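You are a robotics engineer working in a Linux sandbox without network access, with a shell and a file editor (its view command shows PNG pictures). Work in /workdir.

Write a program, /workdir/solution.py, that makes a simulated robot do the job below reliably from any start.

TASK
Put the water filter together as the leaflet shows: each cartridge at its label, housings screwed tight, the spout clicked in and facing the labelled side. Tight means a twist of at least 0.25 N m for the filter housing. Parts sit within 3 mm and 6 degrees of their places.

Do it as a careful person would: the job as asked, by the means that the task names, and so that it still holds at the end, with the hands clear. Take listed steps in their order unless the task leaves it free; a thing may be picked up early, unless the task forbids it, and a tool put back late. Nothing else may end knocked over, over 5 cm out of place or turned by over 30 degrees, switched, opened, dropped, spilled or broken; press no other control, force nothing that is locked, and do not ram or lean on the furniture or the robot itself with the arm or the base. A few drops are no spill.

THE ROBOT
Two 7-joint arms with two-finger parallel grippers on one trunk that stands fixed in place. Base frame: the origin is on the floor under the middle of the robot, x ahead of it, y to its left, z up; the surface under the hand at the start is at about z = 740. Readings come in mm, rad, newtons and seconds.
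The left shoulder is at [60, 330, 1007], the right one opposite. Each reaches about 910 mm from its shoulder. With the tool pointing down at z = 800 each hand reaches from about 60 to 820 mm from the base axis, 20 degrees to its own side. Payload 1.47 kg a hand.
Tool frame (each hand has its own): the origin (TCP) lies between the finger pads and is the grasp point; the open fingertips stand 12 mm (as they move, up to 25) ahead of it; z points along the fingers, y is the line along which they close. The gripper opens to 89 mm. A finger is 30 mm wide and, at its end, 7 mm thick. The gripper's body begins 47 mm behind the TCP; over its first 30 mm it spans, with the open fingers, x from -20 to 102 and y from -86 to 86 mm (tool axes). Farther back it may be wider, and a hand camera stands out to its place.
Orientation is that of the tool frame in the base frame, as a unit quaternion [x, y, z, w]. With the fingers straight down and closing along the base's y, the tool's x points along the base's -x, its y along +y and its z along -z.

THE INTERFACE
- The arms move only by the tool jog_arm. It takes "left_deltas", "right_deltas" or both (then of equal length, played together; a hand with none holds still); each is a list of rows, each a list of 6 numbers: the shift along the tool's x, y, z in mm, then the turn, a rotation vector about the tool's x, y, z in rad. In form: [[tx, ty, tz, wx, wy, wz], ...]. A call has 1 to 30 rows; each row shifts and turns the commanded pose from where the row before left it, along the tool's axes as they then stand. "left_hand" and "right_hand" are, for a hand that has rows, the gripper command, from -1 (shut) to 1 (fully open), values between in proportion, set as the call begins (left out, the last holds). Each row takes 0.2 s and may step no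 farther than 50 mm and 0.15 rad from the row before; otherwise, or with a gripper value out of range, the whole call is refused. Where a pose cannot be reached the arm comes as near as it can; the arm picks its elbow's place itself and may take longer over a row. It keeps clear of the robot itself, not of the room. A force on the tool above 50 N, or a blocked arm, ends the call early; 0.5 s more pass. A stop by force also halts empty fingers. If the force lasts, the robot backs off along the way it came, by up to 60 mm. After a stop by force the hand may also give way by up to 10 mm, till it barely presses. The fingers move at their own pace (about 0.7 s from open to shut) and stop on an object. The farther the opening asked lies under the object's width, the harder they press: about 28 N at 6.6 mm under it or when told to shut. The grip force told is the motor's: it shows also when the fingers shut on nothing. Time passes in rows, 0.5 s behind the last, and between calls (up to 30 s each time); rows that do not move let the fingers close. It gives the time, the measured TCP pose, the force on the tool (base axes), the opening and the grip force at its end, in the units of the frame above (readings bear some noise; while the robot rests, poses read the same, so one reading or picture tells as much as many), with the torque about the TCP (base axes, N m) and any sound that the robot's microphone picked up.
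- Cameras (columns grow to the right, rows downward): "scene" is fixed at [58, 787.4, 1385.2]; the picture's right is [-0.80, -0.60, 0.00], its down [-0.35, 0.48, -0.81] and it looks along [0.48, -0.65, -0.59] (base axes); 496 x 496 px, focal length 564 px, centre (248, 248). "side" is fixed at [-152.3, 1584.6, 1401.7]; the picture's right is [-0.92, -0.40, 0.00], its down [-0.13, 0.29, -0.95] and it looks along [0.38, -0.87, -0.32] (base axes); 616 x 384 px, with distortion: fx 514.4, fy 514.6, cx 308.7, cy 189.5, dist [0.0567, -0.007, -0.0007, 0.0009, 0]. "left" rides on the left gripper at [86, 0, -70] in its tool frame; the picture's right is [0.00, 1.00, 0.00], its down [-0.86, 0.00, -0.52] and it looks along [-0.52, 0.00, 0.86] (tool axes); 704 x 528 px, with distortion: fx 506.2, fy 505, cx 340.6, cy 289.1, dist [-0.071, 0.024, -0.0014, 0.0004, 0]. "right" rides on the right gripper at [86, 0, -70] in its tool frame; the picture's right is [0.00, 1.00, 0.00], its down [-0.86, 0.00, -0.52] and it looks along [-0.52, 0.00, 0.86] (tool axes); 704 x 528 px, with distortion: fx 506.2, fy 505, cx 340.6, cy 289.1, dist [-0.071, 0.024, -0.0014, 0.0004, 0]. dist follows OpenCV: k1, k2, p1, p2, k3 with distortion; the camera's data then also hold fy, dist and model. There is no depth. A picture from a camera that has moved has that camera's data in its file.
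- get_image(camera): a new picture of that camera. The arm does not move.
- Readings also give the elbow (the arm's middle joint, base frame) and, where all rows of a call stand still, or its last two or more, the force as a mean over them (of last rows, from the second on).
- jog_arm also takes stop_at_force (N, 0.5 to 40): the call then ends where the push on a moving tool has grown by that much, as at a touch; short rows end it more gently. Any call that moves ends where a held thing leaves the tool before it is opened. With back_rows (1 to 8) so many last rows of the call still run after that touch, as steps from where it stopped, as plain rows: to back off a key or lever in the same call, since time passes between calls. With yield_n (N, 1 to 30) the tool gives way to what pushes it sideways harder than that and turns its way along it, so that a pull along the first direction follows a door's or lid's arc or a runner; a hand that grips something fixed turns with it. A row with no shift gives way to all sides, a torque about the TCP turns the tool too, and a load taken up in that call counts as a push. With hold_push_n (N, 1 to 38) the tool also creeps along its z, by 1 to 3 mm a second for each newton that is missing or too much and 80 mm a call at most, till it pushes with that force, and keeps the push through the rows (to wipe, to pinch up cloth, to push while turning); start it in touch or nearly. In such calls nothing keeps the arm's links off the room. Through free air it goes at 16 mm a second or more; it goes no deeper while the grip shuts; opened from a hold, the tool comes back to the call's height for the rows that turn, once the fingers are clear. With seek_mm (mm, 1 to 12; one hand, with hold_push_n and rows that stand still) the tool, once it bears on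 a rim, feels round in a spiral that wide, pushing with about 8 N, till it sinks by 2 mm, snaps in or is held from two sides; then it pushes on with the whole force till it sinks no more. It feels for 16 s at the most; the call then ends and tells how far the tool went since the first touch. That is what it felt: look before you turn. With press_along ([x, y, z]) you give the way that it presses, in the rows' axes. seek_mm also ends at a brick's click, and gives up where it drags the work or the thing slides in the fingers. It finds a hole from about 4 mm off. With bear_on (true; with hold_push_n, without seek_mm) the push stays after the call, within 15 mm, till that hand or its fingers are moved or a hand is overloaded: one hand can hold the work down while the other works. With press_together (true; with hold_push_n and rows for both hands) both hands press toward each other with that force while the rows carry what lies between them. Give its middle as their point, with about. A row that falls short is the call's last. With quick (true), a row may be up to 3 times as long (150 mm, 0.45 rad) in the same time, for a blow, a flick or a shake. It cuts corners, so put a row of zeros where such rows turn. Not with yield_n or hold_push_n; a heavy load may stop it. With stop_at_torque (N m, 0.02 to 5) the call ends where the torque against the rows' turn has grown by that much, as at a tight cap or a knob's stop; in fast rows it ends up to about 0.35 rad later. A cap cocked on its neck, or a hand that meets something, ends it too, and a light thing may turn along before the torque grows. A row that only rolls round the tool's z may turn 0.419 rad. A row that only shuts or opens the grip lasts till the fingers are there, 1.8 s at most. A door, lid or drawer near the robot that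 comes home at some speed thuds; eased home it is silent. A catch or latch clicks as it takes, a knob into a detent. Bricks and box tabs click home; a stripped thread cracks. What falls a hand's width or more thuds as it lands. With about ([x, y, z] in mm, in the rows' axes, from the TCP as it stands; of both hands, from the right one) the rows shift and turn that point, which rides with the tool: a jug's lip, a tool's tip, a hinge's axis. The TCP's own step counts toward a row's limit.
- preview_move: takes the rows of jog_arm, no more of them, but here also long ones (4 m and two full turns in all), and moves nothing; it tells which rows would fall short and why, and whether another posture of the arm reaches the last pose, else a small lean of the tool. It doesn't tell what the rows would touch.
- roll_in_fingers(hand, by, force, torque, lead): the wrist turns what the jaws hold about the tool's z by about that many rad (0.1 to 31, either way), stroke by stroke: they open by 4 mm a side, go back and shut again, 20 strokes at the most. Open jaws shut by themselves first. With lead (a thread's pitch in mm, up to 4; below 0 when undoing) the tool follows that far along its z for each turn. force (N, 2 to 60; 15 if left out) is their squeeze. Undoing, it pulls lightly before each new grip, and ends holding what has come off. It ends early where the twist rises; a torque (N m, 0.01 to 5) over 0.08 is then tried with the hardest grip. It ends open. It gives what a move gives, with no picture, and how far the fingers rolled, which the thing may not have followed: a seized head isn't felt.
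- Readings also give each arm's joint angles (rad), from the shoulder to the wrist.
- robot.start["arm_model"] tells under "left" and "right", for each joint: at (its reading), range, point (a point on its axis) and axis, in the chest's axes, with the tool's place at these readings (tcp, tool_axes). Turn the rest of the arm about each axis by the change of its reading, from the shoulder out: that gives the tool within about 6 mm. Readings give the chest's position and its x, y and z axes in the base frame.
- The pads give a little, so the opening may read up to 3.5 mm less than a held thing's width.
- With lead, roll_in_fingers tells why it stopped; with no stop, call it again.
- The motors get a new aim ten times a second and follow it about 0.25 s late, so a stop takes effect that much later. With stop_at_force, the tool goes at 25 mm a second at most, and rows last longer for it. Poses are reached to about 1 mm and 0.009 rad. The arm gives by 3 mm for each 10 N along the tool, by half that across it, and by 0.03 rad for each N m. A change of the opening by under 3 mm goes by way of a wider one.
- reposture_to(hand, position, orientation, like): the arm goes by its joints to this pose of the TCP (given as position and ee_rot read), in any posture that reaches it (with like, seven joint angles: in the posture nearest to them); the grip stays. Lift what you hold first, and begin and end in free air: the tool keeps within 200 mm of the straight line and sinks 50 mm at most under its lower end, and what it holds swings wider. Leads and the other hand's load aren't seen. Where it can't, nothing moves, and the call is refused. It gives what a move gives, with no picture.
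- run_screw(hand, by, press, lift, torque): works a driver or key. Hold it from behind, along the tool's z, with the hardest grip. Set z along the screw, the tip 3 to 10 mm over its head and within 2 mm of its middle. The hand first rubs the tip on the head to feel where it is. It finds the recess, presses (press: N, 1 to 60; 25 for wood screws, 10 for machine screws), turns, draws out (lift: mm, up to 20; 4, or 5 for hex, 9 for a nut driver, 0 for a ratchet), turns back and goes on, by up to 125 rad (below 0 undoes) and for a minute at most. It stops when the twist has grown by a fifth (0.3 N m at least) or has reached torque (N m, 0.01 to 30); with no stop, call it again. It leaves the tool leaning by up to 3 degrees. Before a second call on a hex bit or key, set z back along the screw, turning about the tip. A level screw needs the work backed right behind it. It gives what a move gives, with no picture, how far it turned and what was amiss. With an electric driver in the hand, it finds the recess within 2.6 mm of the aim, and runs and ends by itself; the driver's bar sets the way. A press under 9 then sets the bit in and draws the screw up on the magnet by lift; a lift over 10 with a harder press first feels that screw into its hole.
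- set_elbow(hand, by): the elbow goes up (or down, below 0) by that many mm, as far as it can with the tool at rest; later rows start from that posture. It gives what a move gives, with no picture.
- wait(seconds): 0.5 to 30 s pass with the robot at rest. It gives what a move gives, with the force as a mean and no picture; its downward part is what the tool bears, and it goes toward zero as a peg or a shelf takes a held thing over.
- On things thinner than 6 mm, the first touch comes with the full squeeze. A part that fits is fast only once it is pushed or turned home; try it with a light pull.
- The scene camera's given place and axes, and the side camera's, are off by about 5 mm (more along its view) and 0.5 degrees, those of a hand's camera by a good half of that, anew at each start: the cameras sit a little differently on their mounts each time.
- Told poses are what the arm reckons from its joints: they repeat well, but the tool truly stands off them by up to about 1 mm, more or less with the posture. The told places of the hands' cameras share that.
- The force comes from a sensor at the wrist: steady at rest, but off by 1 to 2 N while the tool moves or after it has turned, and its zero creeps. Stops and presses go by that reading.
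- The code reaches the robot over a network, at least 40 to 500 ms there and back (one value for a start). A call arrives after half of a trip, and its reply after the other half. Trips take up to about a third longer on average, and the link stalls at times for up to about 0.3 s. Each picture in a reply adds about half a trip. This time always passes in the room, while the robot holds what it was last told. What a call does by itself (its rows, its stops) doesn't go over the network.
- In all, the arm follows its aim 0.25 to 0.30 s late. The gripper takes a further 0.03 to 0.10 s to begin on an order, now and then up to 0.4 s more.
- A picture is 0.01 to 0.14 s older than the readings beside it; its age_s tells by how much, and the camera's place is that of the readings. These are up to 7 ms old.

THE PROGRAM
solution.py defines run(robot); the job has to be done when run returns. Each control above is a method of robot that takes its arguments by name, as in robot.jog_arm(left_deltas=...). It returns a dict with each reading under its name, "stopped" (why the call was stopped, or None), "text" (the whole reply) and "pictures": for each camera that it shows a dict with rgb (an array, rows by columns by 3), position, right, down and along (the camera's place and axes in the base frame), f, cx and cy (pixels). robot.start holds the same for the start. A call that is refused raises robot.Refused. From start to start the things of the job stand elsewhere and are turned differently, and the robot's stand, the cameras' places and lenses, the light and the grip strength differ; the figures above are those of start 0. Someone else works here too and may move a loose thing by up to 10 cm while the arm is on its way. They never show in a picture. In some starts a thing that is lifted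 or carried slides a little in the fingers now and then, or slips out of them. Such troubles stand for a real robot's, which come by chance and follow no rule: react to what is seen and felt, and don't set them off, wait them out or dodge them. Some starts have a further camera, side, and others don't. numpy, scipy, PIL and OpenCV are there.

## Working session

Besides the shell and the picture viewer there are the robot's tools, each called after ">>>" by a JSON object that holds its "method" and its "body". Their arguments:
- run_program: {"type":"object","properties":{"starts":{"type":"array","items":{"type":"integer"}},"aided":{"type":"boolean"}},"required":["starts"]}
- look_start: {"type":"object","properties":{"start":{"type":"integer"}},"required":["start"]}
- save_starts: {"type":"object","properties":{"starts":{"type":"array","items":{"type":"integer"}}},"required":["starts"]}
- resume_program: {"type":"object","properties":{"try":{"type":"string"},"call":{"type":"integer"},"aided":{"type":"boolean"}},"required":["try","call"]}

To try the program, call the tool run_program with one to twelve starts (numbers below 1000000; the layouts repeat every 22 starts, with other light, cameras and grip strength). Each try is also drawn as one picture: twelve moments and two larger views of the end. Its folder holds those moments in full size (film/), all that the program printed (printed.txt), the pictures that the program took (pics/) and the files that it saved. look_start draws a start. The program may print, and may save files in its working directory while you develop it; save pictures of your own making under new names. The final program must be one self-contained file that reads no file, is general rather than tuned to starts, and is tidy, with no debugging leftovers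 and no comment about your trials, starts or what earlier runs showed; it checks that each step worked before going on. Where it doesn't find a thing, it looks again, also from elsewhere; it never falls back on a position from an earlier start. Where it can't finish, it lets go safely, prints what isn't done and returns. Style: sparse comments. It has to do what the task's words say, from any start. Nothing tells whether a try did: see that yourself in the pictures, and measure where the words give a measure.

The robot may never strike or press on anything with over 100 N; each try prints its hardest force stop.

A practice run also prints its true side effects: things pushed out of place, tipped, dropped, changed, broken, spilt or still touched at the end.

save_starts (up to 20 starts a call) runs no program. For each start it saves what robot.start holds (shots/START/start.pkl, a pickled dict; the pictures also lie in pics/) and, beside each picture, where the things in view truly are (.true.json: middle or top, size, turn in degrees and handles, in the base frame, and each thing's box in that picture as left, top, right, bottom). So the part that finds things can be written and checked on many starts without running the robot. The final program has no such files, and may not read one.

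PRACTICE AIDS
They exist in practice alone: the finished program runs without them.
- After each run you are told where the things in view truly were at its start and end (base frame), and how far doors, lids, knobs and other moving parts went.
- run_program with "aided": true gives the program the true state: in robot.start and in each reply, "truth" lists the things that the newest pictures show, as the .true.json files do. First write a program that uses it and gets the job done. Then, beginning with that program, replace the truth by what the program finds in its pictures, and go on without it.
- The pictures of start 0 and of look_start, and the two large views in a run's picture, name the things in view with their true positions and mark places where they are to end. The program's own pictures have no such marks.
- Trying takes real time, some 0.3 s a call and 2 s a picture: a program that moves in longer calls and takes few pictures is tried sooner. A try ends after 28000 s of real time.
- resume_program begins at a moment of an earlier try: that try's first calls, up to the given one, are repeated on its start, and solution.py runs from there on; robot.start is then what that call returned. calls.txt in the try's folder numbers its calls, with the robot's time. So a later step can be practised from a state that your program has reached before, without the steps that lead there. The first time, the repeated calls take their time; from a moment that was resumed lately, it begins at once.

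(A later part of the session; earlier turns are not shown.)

```bash
cd /workdir && cat src/a_base.py src/b_shapes.py src/c_vision.py
```

```text
"""Assembles the water filter: seals, cartridges, bungs, housings, spout. Lengths are in mm."""
from collections import namedtuple
from dataclasses import dataclass, replace
from functools import cache, cached_property
from itertools import cycle, product

import cv2
import numpy as np
from numpy.linalg import inv, norm
from scipy.ndimage import gaussian_filter1d, maximum_filter1d
from scipy.spatial.distance import cdist
from scipy.spatial.transform import Rotation

X, Y, Z = np.eye(3)
DEG = np.pi / 180
HANDS = ("left", "right")


class Setback(Exception):
    """A step did not work out and may be tried again."""


def unit(v):
    return v / np.maximum(norm(v, axis=-1, keepdims=True), 1e-9)


def length(v):
    return np.sqrt(v[..., 0] ** 2 + v[..., 1] ** 2 + v[..., 2] ** 2)


def cross(a, b):
    return np.array([a[1] * b[2] - a[2] * b[1], a[2] * b[0] - a[0] * b[2], a[0] * b[1] - a[1] * b[0]])


def shift(v):
    pose = np.eye(4)
    pose[:3, 3] = v
    return pose


def turn(rotvec, about=np.zeros(3)):
    pose = np.eye(4)
    pose[:3, :3] = Rotation.from_rotvec(rotvec).as_matrix()
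    pose[:3, 3] = about - pose[:3, :3] @ about
    return pose


def apply(pose, points):
    return np.asarray(points) @ pose[:3, :3].T + pose[:3, 3]


def rotvec_of(pose):
    return Rotation.from_matrix(pose[:3, :3]).as_rotvec()


def heading(v):
    return np.arctan2(v[1], v[0])


def lattice(*axes):
    return np.stack(np.meshgrid(*axes, indexing="ij"), -1).reshape(-1, len(axes)).astype(float)


@cache
def ring(count):
    angle = np.linspace(0, 2 * np.pi, count, endpoint=False)
    return np.c_[np.cos(angle), np.sin(angle), 0 * angle]


# ---------------------------------------------------------------- shapes


class Shape:
    """A rigid thing, made of pieces in its own frame (origin under its foot, z up).

    drums and sleeves (see-through) are (x, radius, low, high), rims are (x, radius, height),
    tubes are (centre line, radius), and a slab is (half length, half width, height).
    """

    def __init__(self, drums=(), sleeves=(), rims=(), tubes=(), slab=None):
        self.drums, self.sleeves, self.rims = list(drums), list(sleeves), list(rims)
        self.tubes, self.slab = list(tubes), slab

    def joined(self, other, x, z):
        def moved(pieces):
            return [(p[0] + x, p[1], *np.add(p[2:], z)) for p in pieces]

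        tubes = [(line + (x, 0, z), r) for line, r in other.tubes]
        return Shape(self.drums + moved(other.drums), self.sleeves + moved(other.sleeves),
                     self.rims + moved(other.rims), self.tubes + tubes, self.slab)

    def outline(self, eye, spacing):
        """Points and tangents of the edges that show from eye."""
        points, tangents = [], []

        def add_line(a, b):
            count = max(2, int(norm(b - a) / spacing))
            points.append(a + np.outer(np.arange(0.5, count) / count, b - a))
            tangents.append(np.tile(unit(b - a), (count, 1)))

        rims = list(self.rims)
        for x, r, low, high in self.drums + self.sleeves:
            towards = (eye - x * X) * (1, 1, 0)
            cos = r / max(norm(towards), 1e-6)
            for side in (1, -1) if cos < 0.9 else ():
                edge = x * X + r * unit(cos * towards + side * np.sqrt(1 - cos**2) * cross(Z, towards))
                add_line(edge + low * Z, edge + high * Z)
        for x, r, low, high in self.drums:
            rims += [(x, r, low), (x, r, high)]
        for x, r, z in rims:
            spokes = ring(max(10, int(2 * np.pi * r / spacing)))
            points.append(spokes * r + (x, 0, z))
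            tangents.append(cross(Z, spokes.T).T)
        for line, r in self.tubes:
            along = unit(np.gradient(line, axis=0))[::int(spacing)]
            line = line[::int(spacing)]
            across = r * unit(np.cross(along, line - eye))
            points += [line + across, line - across]
            tangents += [along, along]
        if self.slab:
            corners = np.array([(1, 1, 1), (-1, 1, 1), (-1, -1, 1), (1, -1, 1)]) * self.slab - 0.7 * Z
            for i in range(4):
                add_line(corners[i - 1], corners[i])
        points, tangents = np.vstack(points), np.vstack(tangents)
        shown = ~self.hides(points, eye)
        return points[shown], tangents[shown]

    def hides(self, points, eye, grow=-0.2):
        hidden = np.zeros(len(points), bool)
        ray = eye - points + 1e-6
        for x, r, low, high in self.drums:
            start = points[:, :2] - (x, 0)
            ends = (np.array([[low - grow], [high + grow]]) - points[:, 2]) / ray[:, 2]
            first, last = ends.min(0).clip(0, 1), ends.max(0).clip(0, 1)
            t = (-(start * ray[:, :2]).sum(1) / (ray[:, :2] ** 2).sum(1)).clip(first, last)
            hidden |= (last > first) & (norm(start + t[:, None] * ray[:, :2], axis=1) < r + grow)
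        return hidden

    def distance(self, points):
        """Signed distance of points from the surface; all that lies under a tube counts as taken."""
        def outside(*excess):
            return np.sqrt(sum(np.maximum(e, 0) ** 2 for e in excess)) + np.minimum(np.max(excess, 0), 0)

        (px, py, pz), found = points.T, []
        if self.drums:
            x, r, low, high = np.transpose(self.drums + self.sleeves)[..., None]
            found.append(outside(np.hypot(px - x, py) - r, np.maximum(low - pz, pz - high)).min(0))
        for line, r in self.tubes:
            x, y, z = line[::10].T[..., None]
            found.append(np.sqrt(((px - x) ** 2 + (py - y) ** 2 + np.maximum(pz - z, 0) ** 2).min(0)) - r)
        if self.slab:
            found.append(outside(abs(px) - self.slab[0], abs(py) - self.slab[1], pz - self.slab[2]))
        return np.min(found, 0)

    @cached_property
    def pieces(self):
        """Surface points, in groups that are each about convex."""
        turned = [np.vstack([ring(16) * r + (x, 0, z) for z in np.linspace(low, high, 2 + int((high - low) / 25))])
                  for x, r, low, high in self.drums + self.sleeves]
        if self.slab:
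            turned.append(lattice(np.linspace(-1, 1, 13), np.linspace(-1, 1, 5), [1]) * self.slab)
        return turned + [np.vstack([line[i:i + 11:10] + r * d for d in (X, -X, Y, -Y, Z, -Z)])
                         for line, r in self.tubes for i in range(0, len(line), 10)]

    @cached_property
    def skin(self):
        return np.vstack(self.pieces)


def spout_line():
    bend = np.linspace(0, np.pi, 118)
    return np.vstack([np.outer(np.arange(58, 158), Z),
                      np.c_[37.5 * (1 - np.cos(bend)), 0 * bend, 158 + 37.5 * np.sin(bend)],
                      np.outer(np.arange(157, 146, -1), Z) + 75 * X])


BOSSES, SOCKET = (-110, -25, 60), 125
BOARD = Shape(slab=(430, 160, 8))
BASE = Shape(drums=[(x, *drum) for x in BOSSES for drum in ((25, 32, 36), (24, 36, 50), (8, 50, 65))]
             + [(SOCKET, 11.8, 32, 55.7)], rims=[(x, r, 69) for x in BOSSES for r in (4, 5.9)], slab=(154.6, 47.8, 30.5))
SEAL = Shape(tubes=[(27 * ring(170) + 2 * Z, 2)])
CARTRIDGE = Shape(drums=[(0, 20.55, 0.3, 104.7)], rims=[(0, 9.4, 0), (0, 9.4, 105)])
BUNG = Shape(drums=[(0, 7.7, 1, 12), (0, 16.9, 12, 16), (0, 6.9, 16, 29.2)], rims=[(0, 6.2, 30)])
HOUSING = Shape(drums=[(0, 29.2, 0, 18), (0, 29.1, 121, 141)], sleeves=[(0, 28.3, 18, 121)])
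HOUSING_CLOSE_UP = Shape(HOUSING.drums, HOUSING.sleeves, rims=[(0, 25.8, 0), (0, 29.1, 137), (0, 24, 144)])
SPOUT = Shape(drums=[(0, 6, 0, 22), (0, 10, 22, 52), (75, 6.5, 134, 146)], rims=[(0, 6.4, 58)],
              tubes=[(spout_line(), 5.3)])


# ---------------------------------------------------------------- vision

OPEN = 88.8


def fingertip(opening):
    """How far the fingertips stand ahead of the TCP; they swing on 55 mm links."""
    return np.sqrt(55**2 - (35.5 - (OPEN - opening) / 2) ** 2) - 30


@cache
def finger_points(opening):
    """Points on the finger at +y, in the tool frame."""
    sections = ((0, 8), (6, 9), (14, 10), (22, 13), (32, 15), (44, 24), (60, 40))
    return np.vstack([lattice(np.linspace(-15.5, 15.5, 5), (opening / 2, opening / 2 + thick),
                              [fingertip(opening) - back]) for back, thick in sections])


class Fingers:
    """The outline of the open fingers in the hand's own camera."""

    LINES = (((-10, 44.4, 11), (11, 44.4, 11)), ((-14.8, 44.4, 4), (-15.9, 44.4, -10)),
             ((16, 50.8, 9), (16, 50.8, -4)), ((16, 51.7, -9), (16, 51.8, -20)),
             ((14.2, 47.2, 11.2), (14.2, 50, 11.2)))

    def __init__(self, opening):
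        self.offset = 0, (opening - OPEN) / 2, fingertip(opening) - fingertip(OPEN)

    def outline(self, eye, spacing):
        lines = [np.add(line, self.offset) * (1, side, 1) for line in self.LINES for side in (1, -1)]
        return (np.vstack([np.linspace(a, b, 8) for a, b in lines]),
                np.repeat([unit(b - a) for a, b in lines], 8, axis=0))


class SpoutBody:
    """The rings of the spout's body as the holding hand sees them; the chrome tube has no sure edges."""

    RINGS = ((10, 52, -0.7), (6.4, 58, 0), (10, 22, 0.2))

    def outline(self, eye, spacing):
        spokes = ring(64)
        arcs = [(spokes[spokes @ unit(eye * (1, 1, 0)) > hidden], r, z) for r, z, hidden in self.RINGS]
        return np.vstack([arc * r + z * Z for arc, r, z in arcs]), np.vstack([np.cross(Z, arc[0]) for arc in arcs])


def camera_pose(picture):
    axes = np.c_[picture["right"], picture["down"], picture["along"]]
    return shift(picture["position"]) @ turn(rotvec_of(axes))


class View:
    """A picture of a hand camera, with the poses of the camera and its tool."""

    def __init__(self, picture, pose, tool, opening=None, white=None):
        self.picture, self.pose, self.tool, self.eye = picture, pose, tool, pose[:3, 3]
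        self.focal = np.array([picture["f"], picture.get("fy", picture["f"])])
        self.centre = np.array([picture["cx"], picture["cy"]])
        self.lens = picture.get("dist", np.zeros(5))
        self.rgb, self.tints = picture["rgb"], {}
        if white is not None:
            self.white = white
        self.open = np.zeros(self.rgb.shape[:2], np.uint8)
        self.open[5:-5, 5:-5] = 1
        for side in () if opening is None else (1, -1):
            finger = self.project(apply(tool, finger_points(opening) * (1, side, 1)))
            hull = cv2.convexHull(finger.astype(np.int32))
            cv2.fillConvexPoly(self.open, hull, 0)
            cv2.polylines(self.open, [hull], True, 0, 9)

    def project(self, points):
        local = (points - self.eye) @ self.pose[:3, :3]
        x, y = np.moveaxis((local[..., :2] / local[..., 2:].clip(1)).clip(-1.5, 1.5), -1, 0)
        k1, k2, p1, p2, k3 = self.lens
        r2 = x * x + y * y
        radial = 1 + r2 * (k1 + r2 * (k2 + r2 * k3)) + 2 * p1 * y + 2 * p2 * x
        return np.stack([x * radial + p2 * r2, y * radial + p1 * r2], -1) * self.focal + self.centre

    def index(self, pixels):
        rows, columns = self.open.shape
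        pixels = np.rint(pixels).astype(int)
        return pixels[..., 1].clip(0, rows - 1), pixels[..., 0].clip(0, columns - 1)

    def unhidden(self, points, things):
        shown = np.ones(len(points), bool)
        for thing in things:
            back = inv(thing.pose)
            shown &= ~thing.shape.hides(apply(back, points), apply(back, self.eye), 1)
        return shown

    def trace(self, shape, pose, spacing, others=()):
        """The shape's visible edge points, with their pixels and their normals in the picture."""
        points, tangents = shape.outline(apply(inv(pose), self.eye), spacing)
        points, tangents = apply(pose, points), tangents @ pose[:3, :3].T
        shown = self.unhidden(points, others)
        points, tangents = points[shown], tangents[shown]
        pixels = self.project(points)
        return points, pixels, unit(self.project(points + 0.1 * tangents) - pixels)[:, ::-1] * (1, -1)

    def exposure(self, thing, others):
        """The share of a thing's outline that is in sight."""
        pixels = self.trace(thing.shape, thing.pose, 4, others)[1]
        return self.open[self.index(pixels)].sum() / len(self.trace(thing.shape, thing.pose, 4)[1])

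    def cover(self, things):
        """A mask of the pixels that these things take up."""
        mask = np.zeros_like(self.open)
        for thing in things:
            for piece in thing.shape.pieces:
                cv2.fillConvexPoly(mask, cv2.convexHull(self.project(apply(thing.pose, piece)).astype(np.int32)), 1)
        return cv2.dilate(mask, np.ones((5, 5)))

    @property
    def tones(self):
        red, green, blue = cv2.split(np.log(cv2.GaussianBlur(np.float32(self.rgb), (0, 0), 1.3) + 4))
        return np.dstack([red - green, blue - green, green])

    @cached_property
    def brightest(self):
        tones = self.tones[::4, ::4][self.rgb[::4, ::4].max(2) < 250]
        return np.median(tones[tones[:, 2] >= np.percentile(tones[:, 2], 85)], 0)

    @cached_property
    def white(self):
        return self.brightest[:2]

    @property
    def colour(self):
        """Logs of red/green, of blue/green and of brightness, each against white."""
        return self.tones - np.float32([*self.white, self.brightest[2]])

    def tint(self, kind):
        """A mask of the pixels that have the colour of this kind."""
        if kind not in self.tints:
            self.tints[kind] = np.uint8(kind.tint(*cv2.split(self.colour)))
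        return self.tints[kind]

    def gradients(self, blur):
        image = cv2.GaussianBlur(np.log(np.float32(self.rgb) + 25), (0, 0), blur)
        return [cv2.Sobel(image, -1, *way, scale=1000) for way in ((1, 0), (0, 1))]

    @cached_property
    def slopes(self):
        return np.int16(self.gradients(0.9))

    @cached_property
    def grain(self):
        return max(float(np.median(norm(self.slopes[0, ::3, ::3], axis=2))), 24)

    @cached_property
    def edge_maps(self):
        """For eight directions, how surely (in percent) a sharp edge lies near each pixel."""
        (gx, gy), (wide_x, wide_y) = np.float32(self.slopes), self.gradients(3.5)
        maps = []
        for c, s, _ in ring(16)[:8].astype(np.float32):
            edge = length(c * gx + s * gy) - 1.5 * length(c * gy - s * gx) - 0.7 * length(c * wide_x + s * wide_y)
            edge = cv2.blur(edge.clip(0), (3, 3))
            edge = np.uint8(100.5 * edge**2 / (edge**2 + (1.5 * self.grain) ** 2))
            maps.append(cv2.blur(cv2.dilate(edge, np.ones((3, 3))), (5, 5)))
        return np.array(maps)

    @cached_property
    def busy(self):
        """A mask of the pixels that have an edge nearby."""
        return self.open * cv2.dilate(self.open * (self.edge_maps.max(0) > 40), np.ones((81, 81)))

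    def edge_profiles(self, pixels, normals, offsets):
        """The strength of edges that cross each normal, at the given offsets along it."""
        at = (pixels[:, None] + normals[:, None] * offsets[:, None]).astype(np.float32)
        sideways = (normals[:, None, ::-1] * (1.5, -1.5)).astype(np.float32)
        gx, gy = (sum(np.float32(cv2.remap(g, at + k * sideways, None, cv2.INTER_CUBIC)) for k in (-1, 0, 1)) / 3
                  for g in self.slopes)
        c, s = np.float32(normals.T[:, :, None, None])
        strength = length(c * gx + s * gy) - 1.5 * length(c * gy - s * gx)
        return strength.clip(0) / self.grain * self.open[self.index(at)]


def freedom(shifts, turns=(0, 0, 0), frame=np.eye(4)):
    """Twists that span the given play (mm, degrees) along and about the axes of frame."""
    twists = np.diag(np.r_[shifts, np.multiply(turns, DEG)]) @ np.kron(np.eye(2), frame[:3, :3].T)
    return twists[twists.any(1)]


def fit(shape, pose, views, play, pivot, others=(), focus=None):
    """Moves pose within play until the outline lies on edges; also gives the share of it that does."""
    rng = np.random.default_rng(0)
    start, state, share = pose, np.zeros(len(play)), 0.0
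    for scope in (1, 0.25, 0, 0):
        traces = []
        for view in views:
            points, pixels, normals = view.trace(shape, pose, 2, others)
            shown = view.open[view.index(pixels)] > 0
            moves = play[:, None, :3] + np.cross(play[:, None, 3:], points - pivot - state @ play[:, :3])
            gains = 100 * ((view.project(points + 0.01 * moves) - pixels) * normals).sum(2).T
            if shown.any():
                traces.append((view, points[shown], pixels[shown], normals[shown], gains[shown]))
        if sum(len(t[1]) for t in traces) < 20:
            return pose, 0.0
        points, gains = np.vstack([t[1] for t in traces]), np.vstack([t[4] for t in traces])
        span = int(min(70, 4 + 1.5 * scope * norm(gains, axis=1).max()))
        offsets = np.arange(-span, span + 0.25, 0.5)
        strength = np.vstack([t[0].edge_profiles(t[2], t[3], offsets) for t in traces])
        peaks = np.where(strength >= maximum_filter1d(strength, 7), strength, 0)
        peaks = (peaks - 1.5).clip(0) / (peaks + 3)
        peaks[:, [0, -1]] = 0
        rows = np.arange(len(points))
        weight = np.ones(len(points)) if focus is None else np.where(norm((points - focus)[:, :2], axis=1) < 35, 1, 0.2)

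        steps, reach = np.zeros((1, len(play))), 0.6 * scope * np.median(norm(gains, axis=1))
        while reach > 0.6:
            blur = max(1.5, 0.3 * reach)
            near = gaussian_filter1d(maximum_filter1d(peaks, int(blur) | 1), blur)
            spread = np.linalg.cholesky(inv(gains.T @ gains * len(play) / len(gains) / reach**2 + np.eye(len(play))))
            tries = np.vstack([steps, rng.choice(steps, 1500) + rng.normal(size=(1500, len(play))) @ spread.T * 1.5])
            at = np.rint(2 * (tries @ gains.T + span)).astype(int).clip(0, len(offsets) - 1)
            steps = tries[np.argsort(near[rows, at] @ weight / (1 + 0.02 * ((state + tries) ** 2).sum(1)))[-12:]]
            reach *= 0.6
        step = steps[-1]

        at = np.argmax(peaks * np.exp(-((offsets - (gains @ step)[:, None]) / 2) ** 2), 1).clip(1, len(offsets) - 2)
        before, top, after = (strength[rows, at + k] for k in (-1, 0, 1))
        seen = offsets[at] + (0.25 * (after - before) / (2 * top - before - after).clip(1e-6)).clip(-0.25, 0.25)
        for _ in range(5):
            trust = 0.3 * weight * peaks[rows, at] / (1 + ((seen - gains @ step) / 1.5) ** 2) ** 2
            step = np.linalg.solve((gains.T * trust) @ gains + 4 * np.eye(len(play)), gains.T @ (trust * seen) - 4 * state)
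        share = np.average((abs(seen - gains @ step) < 1.5) & (peaks[rows, at] > 0.15), weights=weight)
        state = state + step
        twist = state @ play
        pose = shift(twist[:3]) @ turn(twist[3:], pivot) @ start
    return pose, share


def scan(kind, rests, views, low, high, floor, known):
    """Scored poses, best first, at which a part of this kind may rest between two corners of the table."""
    pitch, tile = 4, 15
    xs, ys = (np.arange(low[i], high[i], pitch) for i in (0, 1))
    places = lattice(xs, ys, [0])
    places[:, 2] = floor(places)
    places = places.reshape(len(xs), len(ys), 3)
    tints = [view.tint(kind) * (view.busy > view.cover(known)) for view in views]

    @cache
    def tinted_at(height):
        spots = [view.index(view.project(places + height * Z)) for view in views]
        return (sum(tint[at] for tint, at in zip(tints, spots))
                / (0.2 + sum(view.open[at] for view, at in zip(views, spots))))

    found = []
    for rest in rests:
        tinted = np.mean([np.roll(tinted_at(round(z)), (-round(x / pitch), -round(y / pitch)), (0, 1))
                          for x, y, z in apply(rest, kind.core)], 0)
        for i, j in product(range(0, len(xs), tile), range(0, len(ys), tile)):
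            window = np.s_[i:i + tile, j:j + tile]
            likely = tinted[window] > 0.3
            if not likely.any():
                continue
            here = places[window][likely]
            pose, moves = shift(here.mean(0)) @ rest, here - here.mean(0)
            edged, shown = 0, 0.3
            for view in views:
                if view.open[view.index(view.project(apply(pose, kind.core)))].any():
                    points, _, normals = view.trace(kind.shape, pose, 8)
                    way = np.rint(heading(normals.T) * 8 / np.pi).astype(int) % 8
                    at = view.index(view.project(points + moves[:, None]))
                    edged = edged + (view.edge_maps[(way, *at)] * view.open[at]).mean(1) / 100
                    shown = shown + view.open[at].mean(1)
            score = edged / shown * np.sqrt(tinted[window][likely])
            found.append((score.max(), shift(here[score.argmax()]) @ rest))
    return sorted(found, key=lambda f: -f[0])
```

```bash
cd /workdir && cat src/d_kinds.py src/e_arm.py
```

```text
# ---------------------------------------------------------------- parts


@dataclass
class Hold:
    """A grip on a point of a part: so far behind the fingertips, across this width, asking for this opening."""
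    point: tuple
    bite: float
    width: float
    asked: float = 0

    @property
    def opening(self):
        return self.width + 18


@dataclass(eq=False)
class Kind:
    name: str
    shape: Shape
    middle: float
    core: list  # points that show its tint
    tint: callable
    rests: list  # ways to rest on the floor, upright first
    holds: list
    side_holds: list = ()
    seat: float = 0  # height of its foot over the base's foot when it is put in
    entry: float = 0  # height over the seat at which it is still free
    slack: float = 0  # height over the seat under which it cannot miss any more
    drop: float = 0  # height over the seat at which it is let go
    sway: tuple = (0.5, 1, 0)  # degrees by which it may turn in the fingers
    yaws: range = range(0, 360, 5)
    proof: float = 0.42  # share of its outline that must be seen
    sure: float = 0.6  # share that ends the search for it


def rest(middle, tilt, height):
    return shift(height * Z) @ turn(tilt * DEG * Y) @ shift(-middle * Z)


def is_dark(red, blue, light):
    return (light < -0.75) & (red > -0.11) & (red < 0.3)


def is_pale(red, blue, light):
    return (red > -0.08) & (red < 0.25) & (red - blue > -0.04) & (light > -1)


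def is_glassy(red, blue, light):
    return (blue - red > 0) | (red < -0.08)


def is_orange(red, blue, light):
    return (red > 0.22) & (red - blue > 0.45)


def is_dark_spot(red, blue, light, size=51):
    return (light < -0.85) & (light < cv2.morphologyEx(light, cv2.MORPH_CLOSE, np.ones((size, size))) - 0.45)


def is_by_dark_line(red, blue, light):
    return cv2.dilate(is_dark_spot(red, blue, light, 25).astype(np.uint8), np.ones((5, 5))) > 0


def cartridge(name, tint):
    return Kind(name + " cartridge", CARTRIDGE, 52.5, lattice((-9, 9), (-9, 9), (15, 50, 85)), tint,
                rests=[UPRIGHT, rest(52.5, 90, 20.7)], yaws=range(0, 180, 6), seat=50, entry=30, slack=10,
                holds=[Hold((0, 0, 79), 24, 41.5), Hold((0, 0, 92), 15, 41.5)],
                side_holds=[Hold((0, 0, 76), 10, 41.5)])


UPRIGHT = np.eye(4)
SEALS = Kind("seal", SEAL, 2, 27 * ring(12) + 2 * Z, is_by_dark_line,
             rests=[shift(8 * Z), UPRIGHT], seat=32, entry=22, drop=9, sway=(2, 3, 0), proof=0.55,
             holds=[Hold((0, 0, 2), 4.5, 58, 54)])
SEDIMENT = cartridge("sediment", is_pale)
CARBON = cartridge("carbon", is_dark)
MINERAL = cartridge("mineral", is_orange)
BUNGS = Kind("bung", BUNG, 14, np.vstack([10 * ring(4) + 14 * Z, 22 * Z]), lambda red, blue, light: blue - red > 0.35,
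             rests=[UPRIGHT, rest(14, 60, 15.5), rest(14, 127, 15)], yaws=range(0, 360, 20),
             seat=143, entry=24, slack=6,
             holds=[Hold((0, 0, 23), 4.5, 13.9)], side_holds=[Hold((0, 0, 14), 4.5, 33.5)])
HOUSINGS = Kind("housing", HOUSING, 70, np.outer((35, 55, 75, 95), Z), is_glassy,
                rests=[UPRIGHT, rest(70, 90, 29.3)], yaws=range(0, 180, 5), seat=45.5, entry=138, slack=60,
                holds=[Hold((0, 0, 122), 22, 58), Hold((0, 0, 132), 12, 58)],
                side_holds=[Hold((0, 0, 100), 17, 57)])
SPOUTS = Kind("spout", SPOUT, 100, [(75, 0, 139)], is_dark_spot, proof=0.4, sure=0.47, yaws=range(0, 360, 4),
              rests=[shift((-75, 0, 3))] + [rest(100, 92, 8) @ turn(roll * DEG * Z) @ shift(-37 * X) for roll in (90, -90)],
              seat=34, entry=32, slack=12, sway=(1, 1, 0.4),
              holds=[Hold((46, 0, 182), 24, 10)], side_holds=[Hold((0, 0, 85), 5, 10)])
BASES = Kind("base", BASE, 35, [(x, -48, 16) for x in BOSSES], lambda *colour: 3 * is_orange(*colour),
             rests=[UPRIGHT], yaws=range(-150, -29, 2), holds=[])


@dataclass(eq=False)
class Thing:
    shape: Shape
    pose: np.ndarray
    kind: Kind = None
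    examined: bool = False

    @property
    def foot(self):
        return self.pose[:3, 3]

    @property
    def axis(self):
        return self.pose[:3, 2]

    @property
    def middle(self):
        return apply(self.pose, self.kind.middle * Z)

    @property
    def skin(self):
        return apply(self.pose, self.shape.skin)

    @property
    def upright(self):
        return self.axis[2] > 0.9

    @property
    def spins(self):
        """Whether it is the same however it is turned about the vertical."""
        return abs(self.axis[2]) > 0.99 and self.kind not in (SPOUTS, BASES)

    @property
    def doubtful(self):
        """Whether views from above are not enough to tell how it rests."""
        return not self.examined and (self.kind is SPOUTS or self.kind in (BUNGS, HOUSINGS) and not self.upright)

    @property
    def yaw(self):
        if not self.upright or self.kind is SEALS and not self.spins:
            return heading(self.axis)
        return heading(self.pose[:3, 1]) - np.pi / 2

    def play(self, across, up):
        """The ways in which a resting thing may differ from where it is taken to be."""
        sways = {SEALS: (3, 3, 0), SPOUTS: (0.4, 0.4, 2) if self.examined else (1.5, 1.5, 5), BASES: (0, 0, across / 5)}
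        sway = sways.get(self.kind, (0, 0, 0) if self.spins else (0, 3, 5))
        return freedom((across, across, up), sway, turn(self.yaw * Z))

    def plays(self, across, up):
        return [self.play(across, up), self.play(3 * across, 2 * up)]

    @property
    def rests(self):
        """The ways of resting from upright to the present one."""
        now = np.argmin([norm((way - self.pose)[2, :3]) for way in self.kind.rests])
        return self.kind.rests[:now + 1]

    def tinted(self, views, others):
        """Whether it shows its colour; a housing has that of whatever is behind it."""
        seen = []
        for view in views if self.kind not in (HOUSINGS, BASES, SPOUTS) else ():
            core = apply(self.pose, self.kind.core)
            at = view.index(view.project(core[view.unhidden(core, others)]))
            seen += list(view.tint(self.kind)[at][view.open[at] > 0])
        return not seen or np.mean(seen) > 0.35

    def flipped(self):
        """The same thing, lying with its ends swapped."""
        pose = turn((self.yaw + np.pi) * Z) @ min(self.kind.rests, key=lambda way: abs(way[2, 2] + self.axis[2]))
        return replace(self, pose=shift(self.middle - apply(pose, self.kind.middle * Z)) @ pose)

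    def distance(self, points):
        return self.shape.distance(apply(inv(self.pose), points))

    def overlaps(self, other):
        return norm(self.middle - other.middle) < 25 or min(self.distance(other.skin).min(),
                                                            other.distance(self.skin).min()) < -6


# ---------------------------------------------------------------- arms

DOWN = np.diag([-1.0, 1, -1, 1])
MOUNT = shift((86, 0, -70)) @ turn((-0.426, -0.426, 1.5291))
UPPER_ARM, FOREARM, FULL_REACH = 297.7, 351.2, 640
ROLL_LIMIT = 2.75
Posture = namedtuple("Posture", "wrist elbow roll bend")


def tool_pose(at, yaw, lean=0.0):
    """Fingers down, turned by yaw; a positive lean lowers the camera's side."""
    return shift(at) @ turn(yaw * Z) @ turn(-lean * Y) @ DOWN


def at_height(pose, height):
    return shift((height - pose[2, 3]) * Z) @ pose


def jaw_points(opening):
    return np.vstack([finger_points(opening), finger_points(opening) * (1, -1, 1)])


@cache
def body_points(opening):
    """Points on the hand behind its fingers, with some room to spare, in the tool frame."""
    knuckles = max(62, 48 + opening / 2)
    return np.vstack([lattice((-25, 0, 25), np.linspace(-knuckles, knuckles, 7), (-44, -80)),
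                      lattice((62, 85, 108), (-30, 0, 30), [-42]),
                      lattice((50, 85, 122), (-30, 0, 30), (-75, -110)),
                      lattice([-85], (-28, 28), (-95, -150))]
                     + [ring(10) * (46, 58, 0) - back * Z for back in range(75, 300, 36)])


def hand_points(opening):
    return np.vstack([jaw_points(opening), body_points(opening)])


class Arm:
    def __init__(self, robot, name, scene):
        self.robot, self.name, self.scene = robot, name, scene
        self.side = 1 if name == "left" else -1
        self.shoulder = np.array([60, 330 * self.side, 1007.0])
        self.mount, self.white = MOUNT, None
        self.biases = [np.zeros(3)]
        self.reading, self.model = robot.start, robot.start["arm_model"][name]
        self.aim = self.pose

    @property
    def pose(self):
        position = self.reading[self.name + "_position"] + np.median(self.biases, 0)
        return shift(position) @ turn(Rotation.from_quat(self.reading[self.name + "_ee_rot"]).as_rotvec())

    @property
    def opening(self):
        return self.reading[self.name + "_opening"]

    @property
    def angles(self):
        return np.array(self.reading[self.name + "_joint angles"])

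    def look(self):
        picture = self.robot.get_image(camera=self.name)["pictures"][self.name]
        tool = camera_pose(picture) @ inv(MOUNT)
        self.biases.append(tool[:3, 3] - self.reading[self.name + "_position"])
        return View(picture, tool @ self.mount, tool, self.opening, self.white)

    def calibrate(self, views):
        """Finds how the camera sits from the open fingers in its views, and gives the views anew."""
        close = [View(view.picture, MOUNT, np.eye(4)) for view in views]
        fingers, play = Fingers(self.opening), freedom((4, 4, 5), (0.4, 0.4, 0.4), MOUNT)
        error, share = max((fit(fingers, shift(MOUNT[:3, :3] @ guess), close, play, MOUNT[:3, 3])
                            for guess in lattice((-3, 3), (-2, 2), range(-14, 15, 7))), key=lambda entry: entry[1])
        for _ in range(2):
            error, share = fit(fingers, shift(error[:3, 3]), close, play, MOUNT[:3, 3])
        if share > 0.5:
            self.mount = inv(error) @ MOUNT
        self.white = np.median([view.white for view in views], 0)
        return [View(view.picture, view.tool @ self.mount, view.tool, OPEN, self.white) for view in views]

    def posture(self, pose):
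        """How the arm stands for a tool pose, with its elbow up."""
        along = pose[:3, 2]
        neck = pose[:3, 3] - 247 * along - self.shoulder
        hinge = unit(cross(Z, pose[:3, 3] - 120 * along - self.shoulder))
        for _ in range(3):
            outward = unit(cross(along, hinge))
            wrist = neck - 76 * outward
            span = norm(wrist)
            rise = np.arcsin(wrist[2] / span) + np.arccos(
                np.clip((UPPER_ARM**2 + span**2 - FOREARM**2) / (2 * UPPER_ARM * span), -1, 1))
            elbow = UPPER_ARM * (np.cos(rise) * unit(wrist * (1, 1, 0)) + np.sin(rise) * Z)
            across = unit(cross(Z, wrist))
            hinge = cross(unit(wrist - elbow + 0.226 * cross(across, wrist - elbow)), along)
            sense = np.sign(unit(hinge) @ across + 0.35)
            hinge *= sense
        roll = np.arctan2(cross(pose[:3, 0], outward) @ along, pose[:3, 0] @ outward)
        return Posture(wrist + self.shoulder, elbow + self.shoulder, roll, sense * norm(hinge))

    def strain(self, pose):
        """Near 0 for an easy pose, more toward the arm's limits, and infinite beyond them."""
        wrist, _, roll, bend = self.posture(pose)
        span, near = norm(wrist - self.shoulder), norm((wrist - self.shoulder)[:2])
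        if span > FULL_REACH or near < 150 or wrist[0] < 150 or abs(roll) > ROLL_LIMIT or bend < 0.45:
            return np.inf
        excess = (span - 610) / 15, (240 - near) / 30, (abs(roll) - 2.3) * 3, (0.65 - bend) * 8
        return sum(max(0, e) for e in excess) + 0.05 * abs(roll)

    def within_reach(self, pose):
        """The pose, moved toward or away from the shoulder as far as the arm needs it."""
        for _ in range(30):
            wrist = self.posture(pose).wrist - self.shoulder
            if norm(wrist) < FULL_REACH and norm(wrist[:2]) > 150:
                break
            pose = shift(unit(wrist * (1, 1, 0)) * (-8 if norm(wrist[:2]) > 150 else 8)) @ pose
        return pose

    def sweep(self, start, end, step=45):
        """Poses that lead straight from start to end, turning the way that the wrist allows."""
        swing = np.cross(start[:3, 2], end[:3, 2])
        swing = unit(swing) * np.arctan2(norm(swing), start[:3, 2] @ end[:3, 2])
        twist = rotvec_of(inv(turn(swing) @ start) @ end)[2]
        way = end[:3, 3] - start[:3, 3]

        def between(twist, parts):
            return [shift(t * way) @ turn(t * swing, start[:3, 3]) @ start @ turn(t * twist * Z) for t in parts]

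        def winding(twist):
            return abs(np.unwrap([self.posture(pose).roll for pose in between(twist, np.linspace(0, 1, 7))])).max()

        if abs(twist) + norm(swing) > 0.15 or norm(way[:2]) > 40:
            twist = min((twist, twist - np.copysign(2 * np.pi, twist), twist + np.copysign(2 * np.pi, twist)),
                        key=lambda t: max(winding(t), 3.0))
        pace = max(norm(way) / step, np.hypot(twist, norm(swing)) / 0.14)
        strides = np.r_[0.4, np.ones(int(pace + 0.2)), 0.4] if pace > 1 else np.ones(1)
        return between(twist, np.cumsum(strides) / strides.sum())

    def rows(self, start, poses):
        steps = [inv(a) @ b for a, b in zip([start] + poses, poses)]
        return [np.r_[step[:3, 3], rotvec_of(step)].tolist() for step in steps]

    def path(self, waypoints, step=45):
        return [pose for a, b in zip([self.aim] + waypoints, waypoints) for pose in self.sweep(a, b, step)]

    def can_follow(self, waypoints):
        """Whether the joints get along the waypoints calmly, and the arm stays clear of the robot."""
        path, angles = self.path(waypoints), self.angles
        low, high = np.transpose(self.model["range"])
        for pose in path:
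            before, angles = angles, self.follow(angles, pose, raise_elbow=True)
            if abs(angles - before).max() > 0.5 or min(*(angles - low), *(high - angles), angles[5] - 0.25) < 0.05:
                return False
        picked = [path[i] for i in np.unique(np.linspace(0, len(path) - 1, 30).astype(int))]
        try:
            return "short" not in self.robot.preview_move(**{self.name + "_deltas": self.rows(self.aim, picked)})["text"]
        except self.robot.Refused:
            return False

    def chain(self, angles):
        """The tool's pose, its Jacobian (in metres) and the elbow at these joint angles."""
        model, pose, axes, points = self.model, shift(self.robot.start["chest position"]), [], []
        for change, axis, point in zip(angles - model["at"], np.array(model["axis"]), np.array(model["point"])):
            axes.append(pose[:3, :3] @ axis)
            points.append(apply(pose, point))
            pose = pose @ turn(change * axis, point)
        tool = pose @ shift(model["tcp"]) @ turn(rotvec_of(np.transpose(model["tool_axes"])))
        return tool, np.c_[np.cross(axes, tool[:3, 3] - points) / 1000, axes].T, points[3]

    def follow(self, angles, pose, raise_elbow=False):
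        """The joint angles at a pose nearby, reached with the least motion as the arm does it."""
        upper_arm = raise_elbow * (np.arange(7) == 2)
        angles = angles - upper_arm * angles.clip(-0.1, 0.1)
        for _ in range(3):
            tool, jacobian, _ = self.chain(angles)
            jacobian[:, upper_arm] = 0
            error = np.r_[(pose - tool)[:3, 3] / 1000, rotvec_of(pose @ inv(tool))]
            angles = angles + 0.8 * jacobian.T @ np.linalg.solve(jacobian @ jacobian.T + 1e-4 * np.eye(6), error)
        return angles

    def awkwardness(self, angles, path):
        """0 if all along the path the elbow stays up and off the wall, and the joints off their stops."""
        worst = 0
        for pose in path:
            angles = self.follow(angles, pose)
            elbow = self.chain(angles)[2]
            astray = max(norm(elbow - self.posture(pose).elbow) / 20 - 7, 30 * (0.4 - angles[5]),
                         *(10 * abs(angles[::2]) - (24, 12, 24, 27)))
            worst = max(worst, 2 * (self.scene.wall + 85 - elbow[1]), min(astray, 20))
        return worst

    def place_elbow(self, path):
        """Swings the elbow, with the tool at rest, to where it suits the path ahead."""
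        options = [(self.awkwardness(self.angles, path) - 2, [])]
        for way in np.outer((1, -1), np.linalg.svd(self.chain(self.angles)[1])[2][-1]) if options[0][0] > 0 else ():
            swing = [self.angles]
            while len(swing) < 12:
                idle = np.linalg.svd(self.chain(swing[-1])[1])[2][-1]
                way = idle * np.sign(idle @ way)
                swing.append(self.follow(swing[-1] + 0.5 * way, self.pose))
                before, after = (self.chain(angles)[2][1] - self.scene.wall for angles in swing[-2:])
                if abs(swing[-1]).max() > 3 or after < min(before, 70):
                    break
                options.append((self.awkwardness(swing[-1], [self.pose] + path) + 0.2 * len(swing), swing[1:]))
        awkwardness, swing = min(options, key=lambda option: option[0])
        if awkwardness > 50:
            raise Setback(f"there is no room for the {self.name} elbow")
        for angles in swing:
            self.reading = self.robot.reposture_to(hand=self.name, position=self.reading[self.name + "_position"],
                                                   orientation=self.reading[self.name + "_ee_rot"], like=angles.tolist())
            self.aim = self.pose

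    def jog(self, rows, opening=None, **options):
        """Plays rows and tells why they were stopped, if they were."""
        if opening is not None:
            options[self.name + "_hand"] = float(np.clip(2 * opening / OPEN - 1, -1, 1))
        for first in range(0, len(rows), 30):
            batch = rows[first:first + 30]
            self.reading = self.robot.jog_arm(**{self.name + "_deltas": batch}, **options)
            for row in batch:
                self.aim = self.aim @ shift(row[:3]) @ turn(row[3:])
            error = inv(self.aim) @ self.pose
            if self.reading["stopped"] or norm(error[:3, 3]) > 3 or norm(rotvec_of(error)) > 0.02:
                self.aim = self.pose
            else:
                self.aim = self.aim @ shift(0.3 * error[:3, 3]) @ turn(0.3 * rotvec_of(error))
            if self.reading["stopped"]:
                return self.reading["stopped"]
        return None

    def move(self, *waypoints, opening=None, step=45):
        stopped = self.jog(self.rows(self.aim, self.path(list(waypoints), step)), opening)
        if stopped or norm((self.pose - waypoints[-1])[:3, 3]) > 15:
            raise Setback(f"the {self.name} arm did not get where it was sent ({stopped or 'out of reach'})")

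    def cruise(self, *waypoints, opening=None, then=()):
        """A long move through free air, with the elbow placed for it and for the poses that follow."""
        self.place_elbow(self.path([*waypoints, *then]))
        self.move(*waypoints, opening=opening)
        self.place_elbow(self.path(list(then)))

    def feel(self, goal, force=5, step=5):
        """Goes slowly toward goal and tells whether it touched something on the way."""
        return bool(self.jog(self.rows(self.aim, self.path([goal], step)), stop_at_force=force))

    def wriggle(self, depth, about):
        """Goes down while turning to and fro about a point, so that a close fit cannot bind."""
        count = int(depth / 0.8)
        turns = np.copysign(0.06, self.posture(self.aim).roll) * np.minimum(np.arange(count + 1), 22 - np.arange(count + 1))
        self.jog(self.rows(self.aim, [shift(-0.8 * i * Z) @ turn(turns[i] * Z, about) @ self.aim
                                      for i in range(1, count + 1)]), stop_at_force=12)

    def settle(self, goal, point=np.zeros(3)):
        """Goes to goal, and trims until a point that rides with the tool is well placed."""
        self.move(goal, step=15)
        for _ in range(2):
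            error = apply(goal, point) - apply(self.pose, point)
            if norm(error[:2]) < 0.8:
                break
            self.move(shift(0.7 * error) @ self.aim)

    def screw(self, angle, torque, pitch):
        """Turns what stands between the fingers, and tells whether it came to that torque."""
        self.reading = self.robot.roll_in_fingers(hand=self.name, by=angle, force=25, torque=torque, lead=pitch)
        self.aim = self.pose
        return "torque asked for" in (self.reading["stopped"] or "")

    def unwind(self):
        """Turns the wrist away from its stop."""
        self.place_elbow([self.pose])
        excess = self.angles[6] - np.clip(self.angles[6], -2.1, 2.1)
        if excess:
            self.jog([[0, 0, 0, 0, 0, self.side * excess / 6]] * 6)

    def grip(self, opening):
        self.jog([[0.0] * 6], opening)
```

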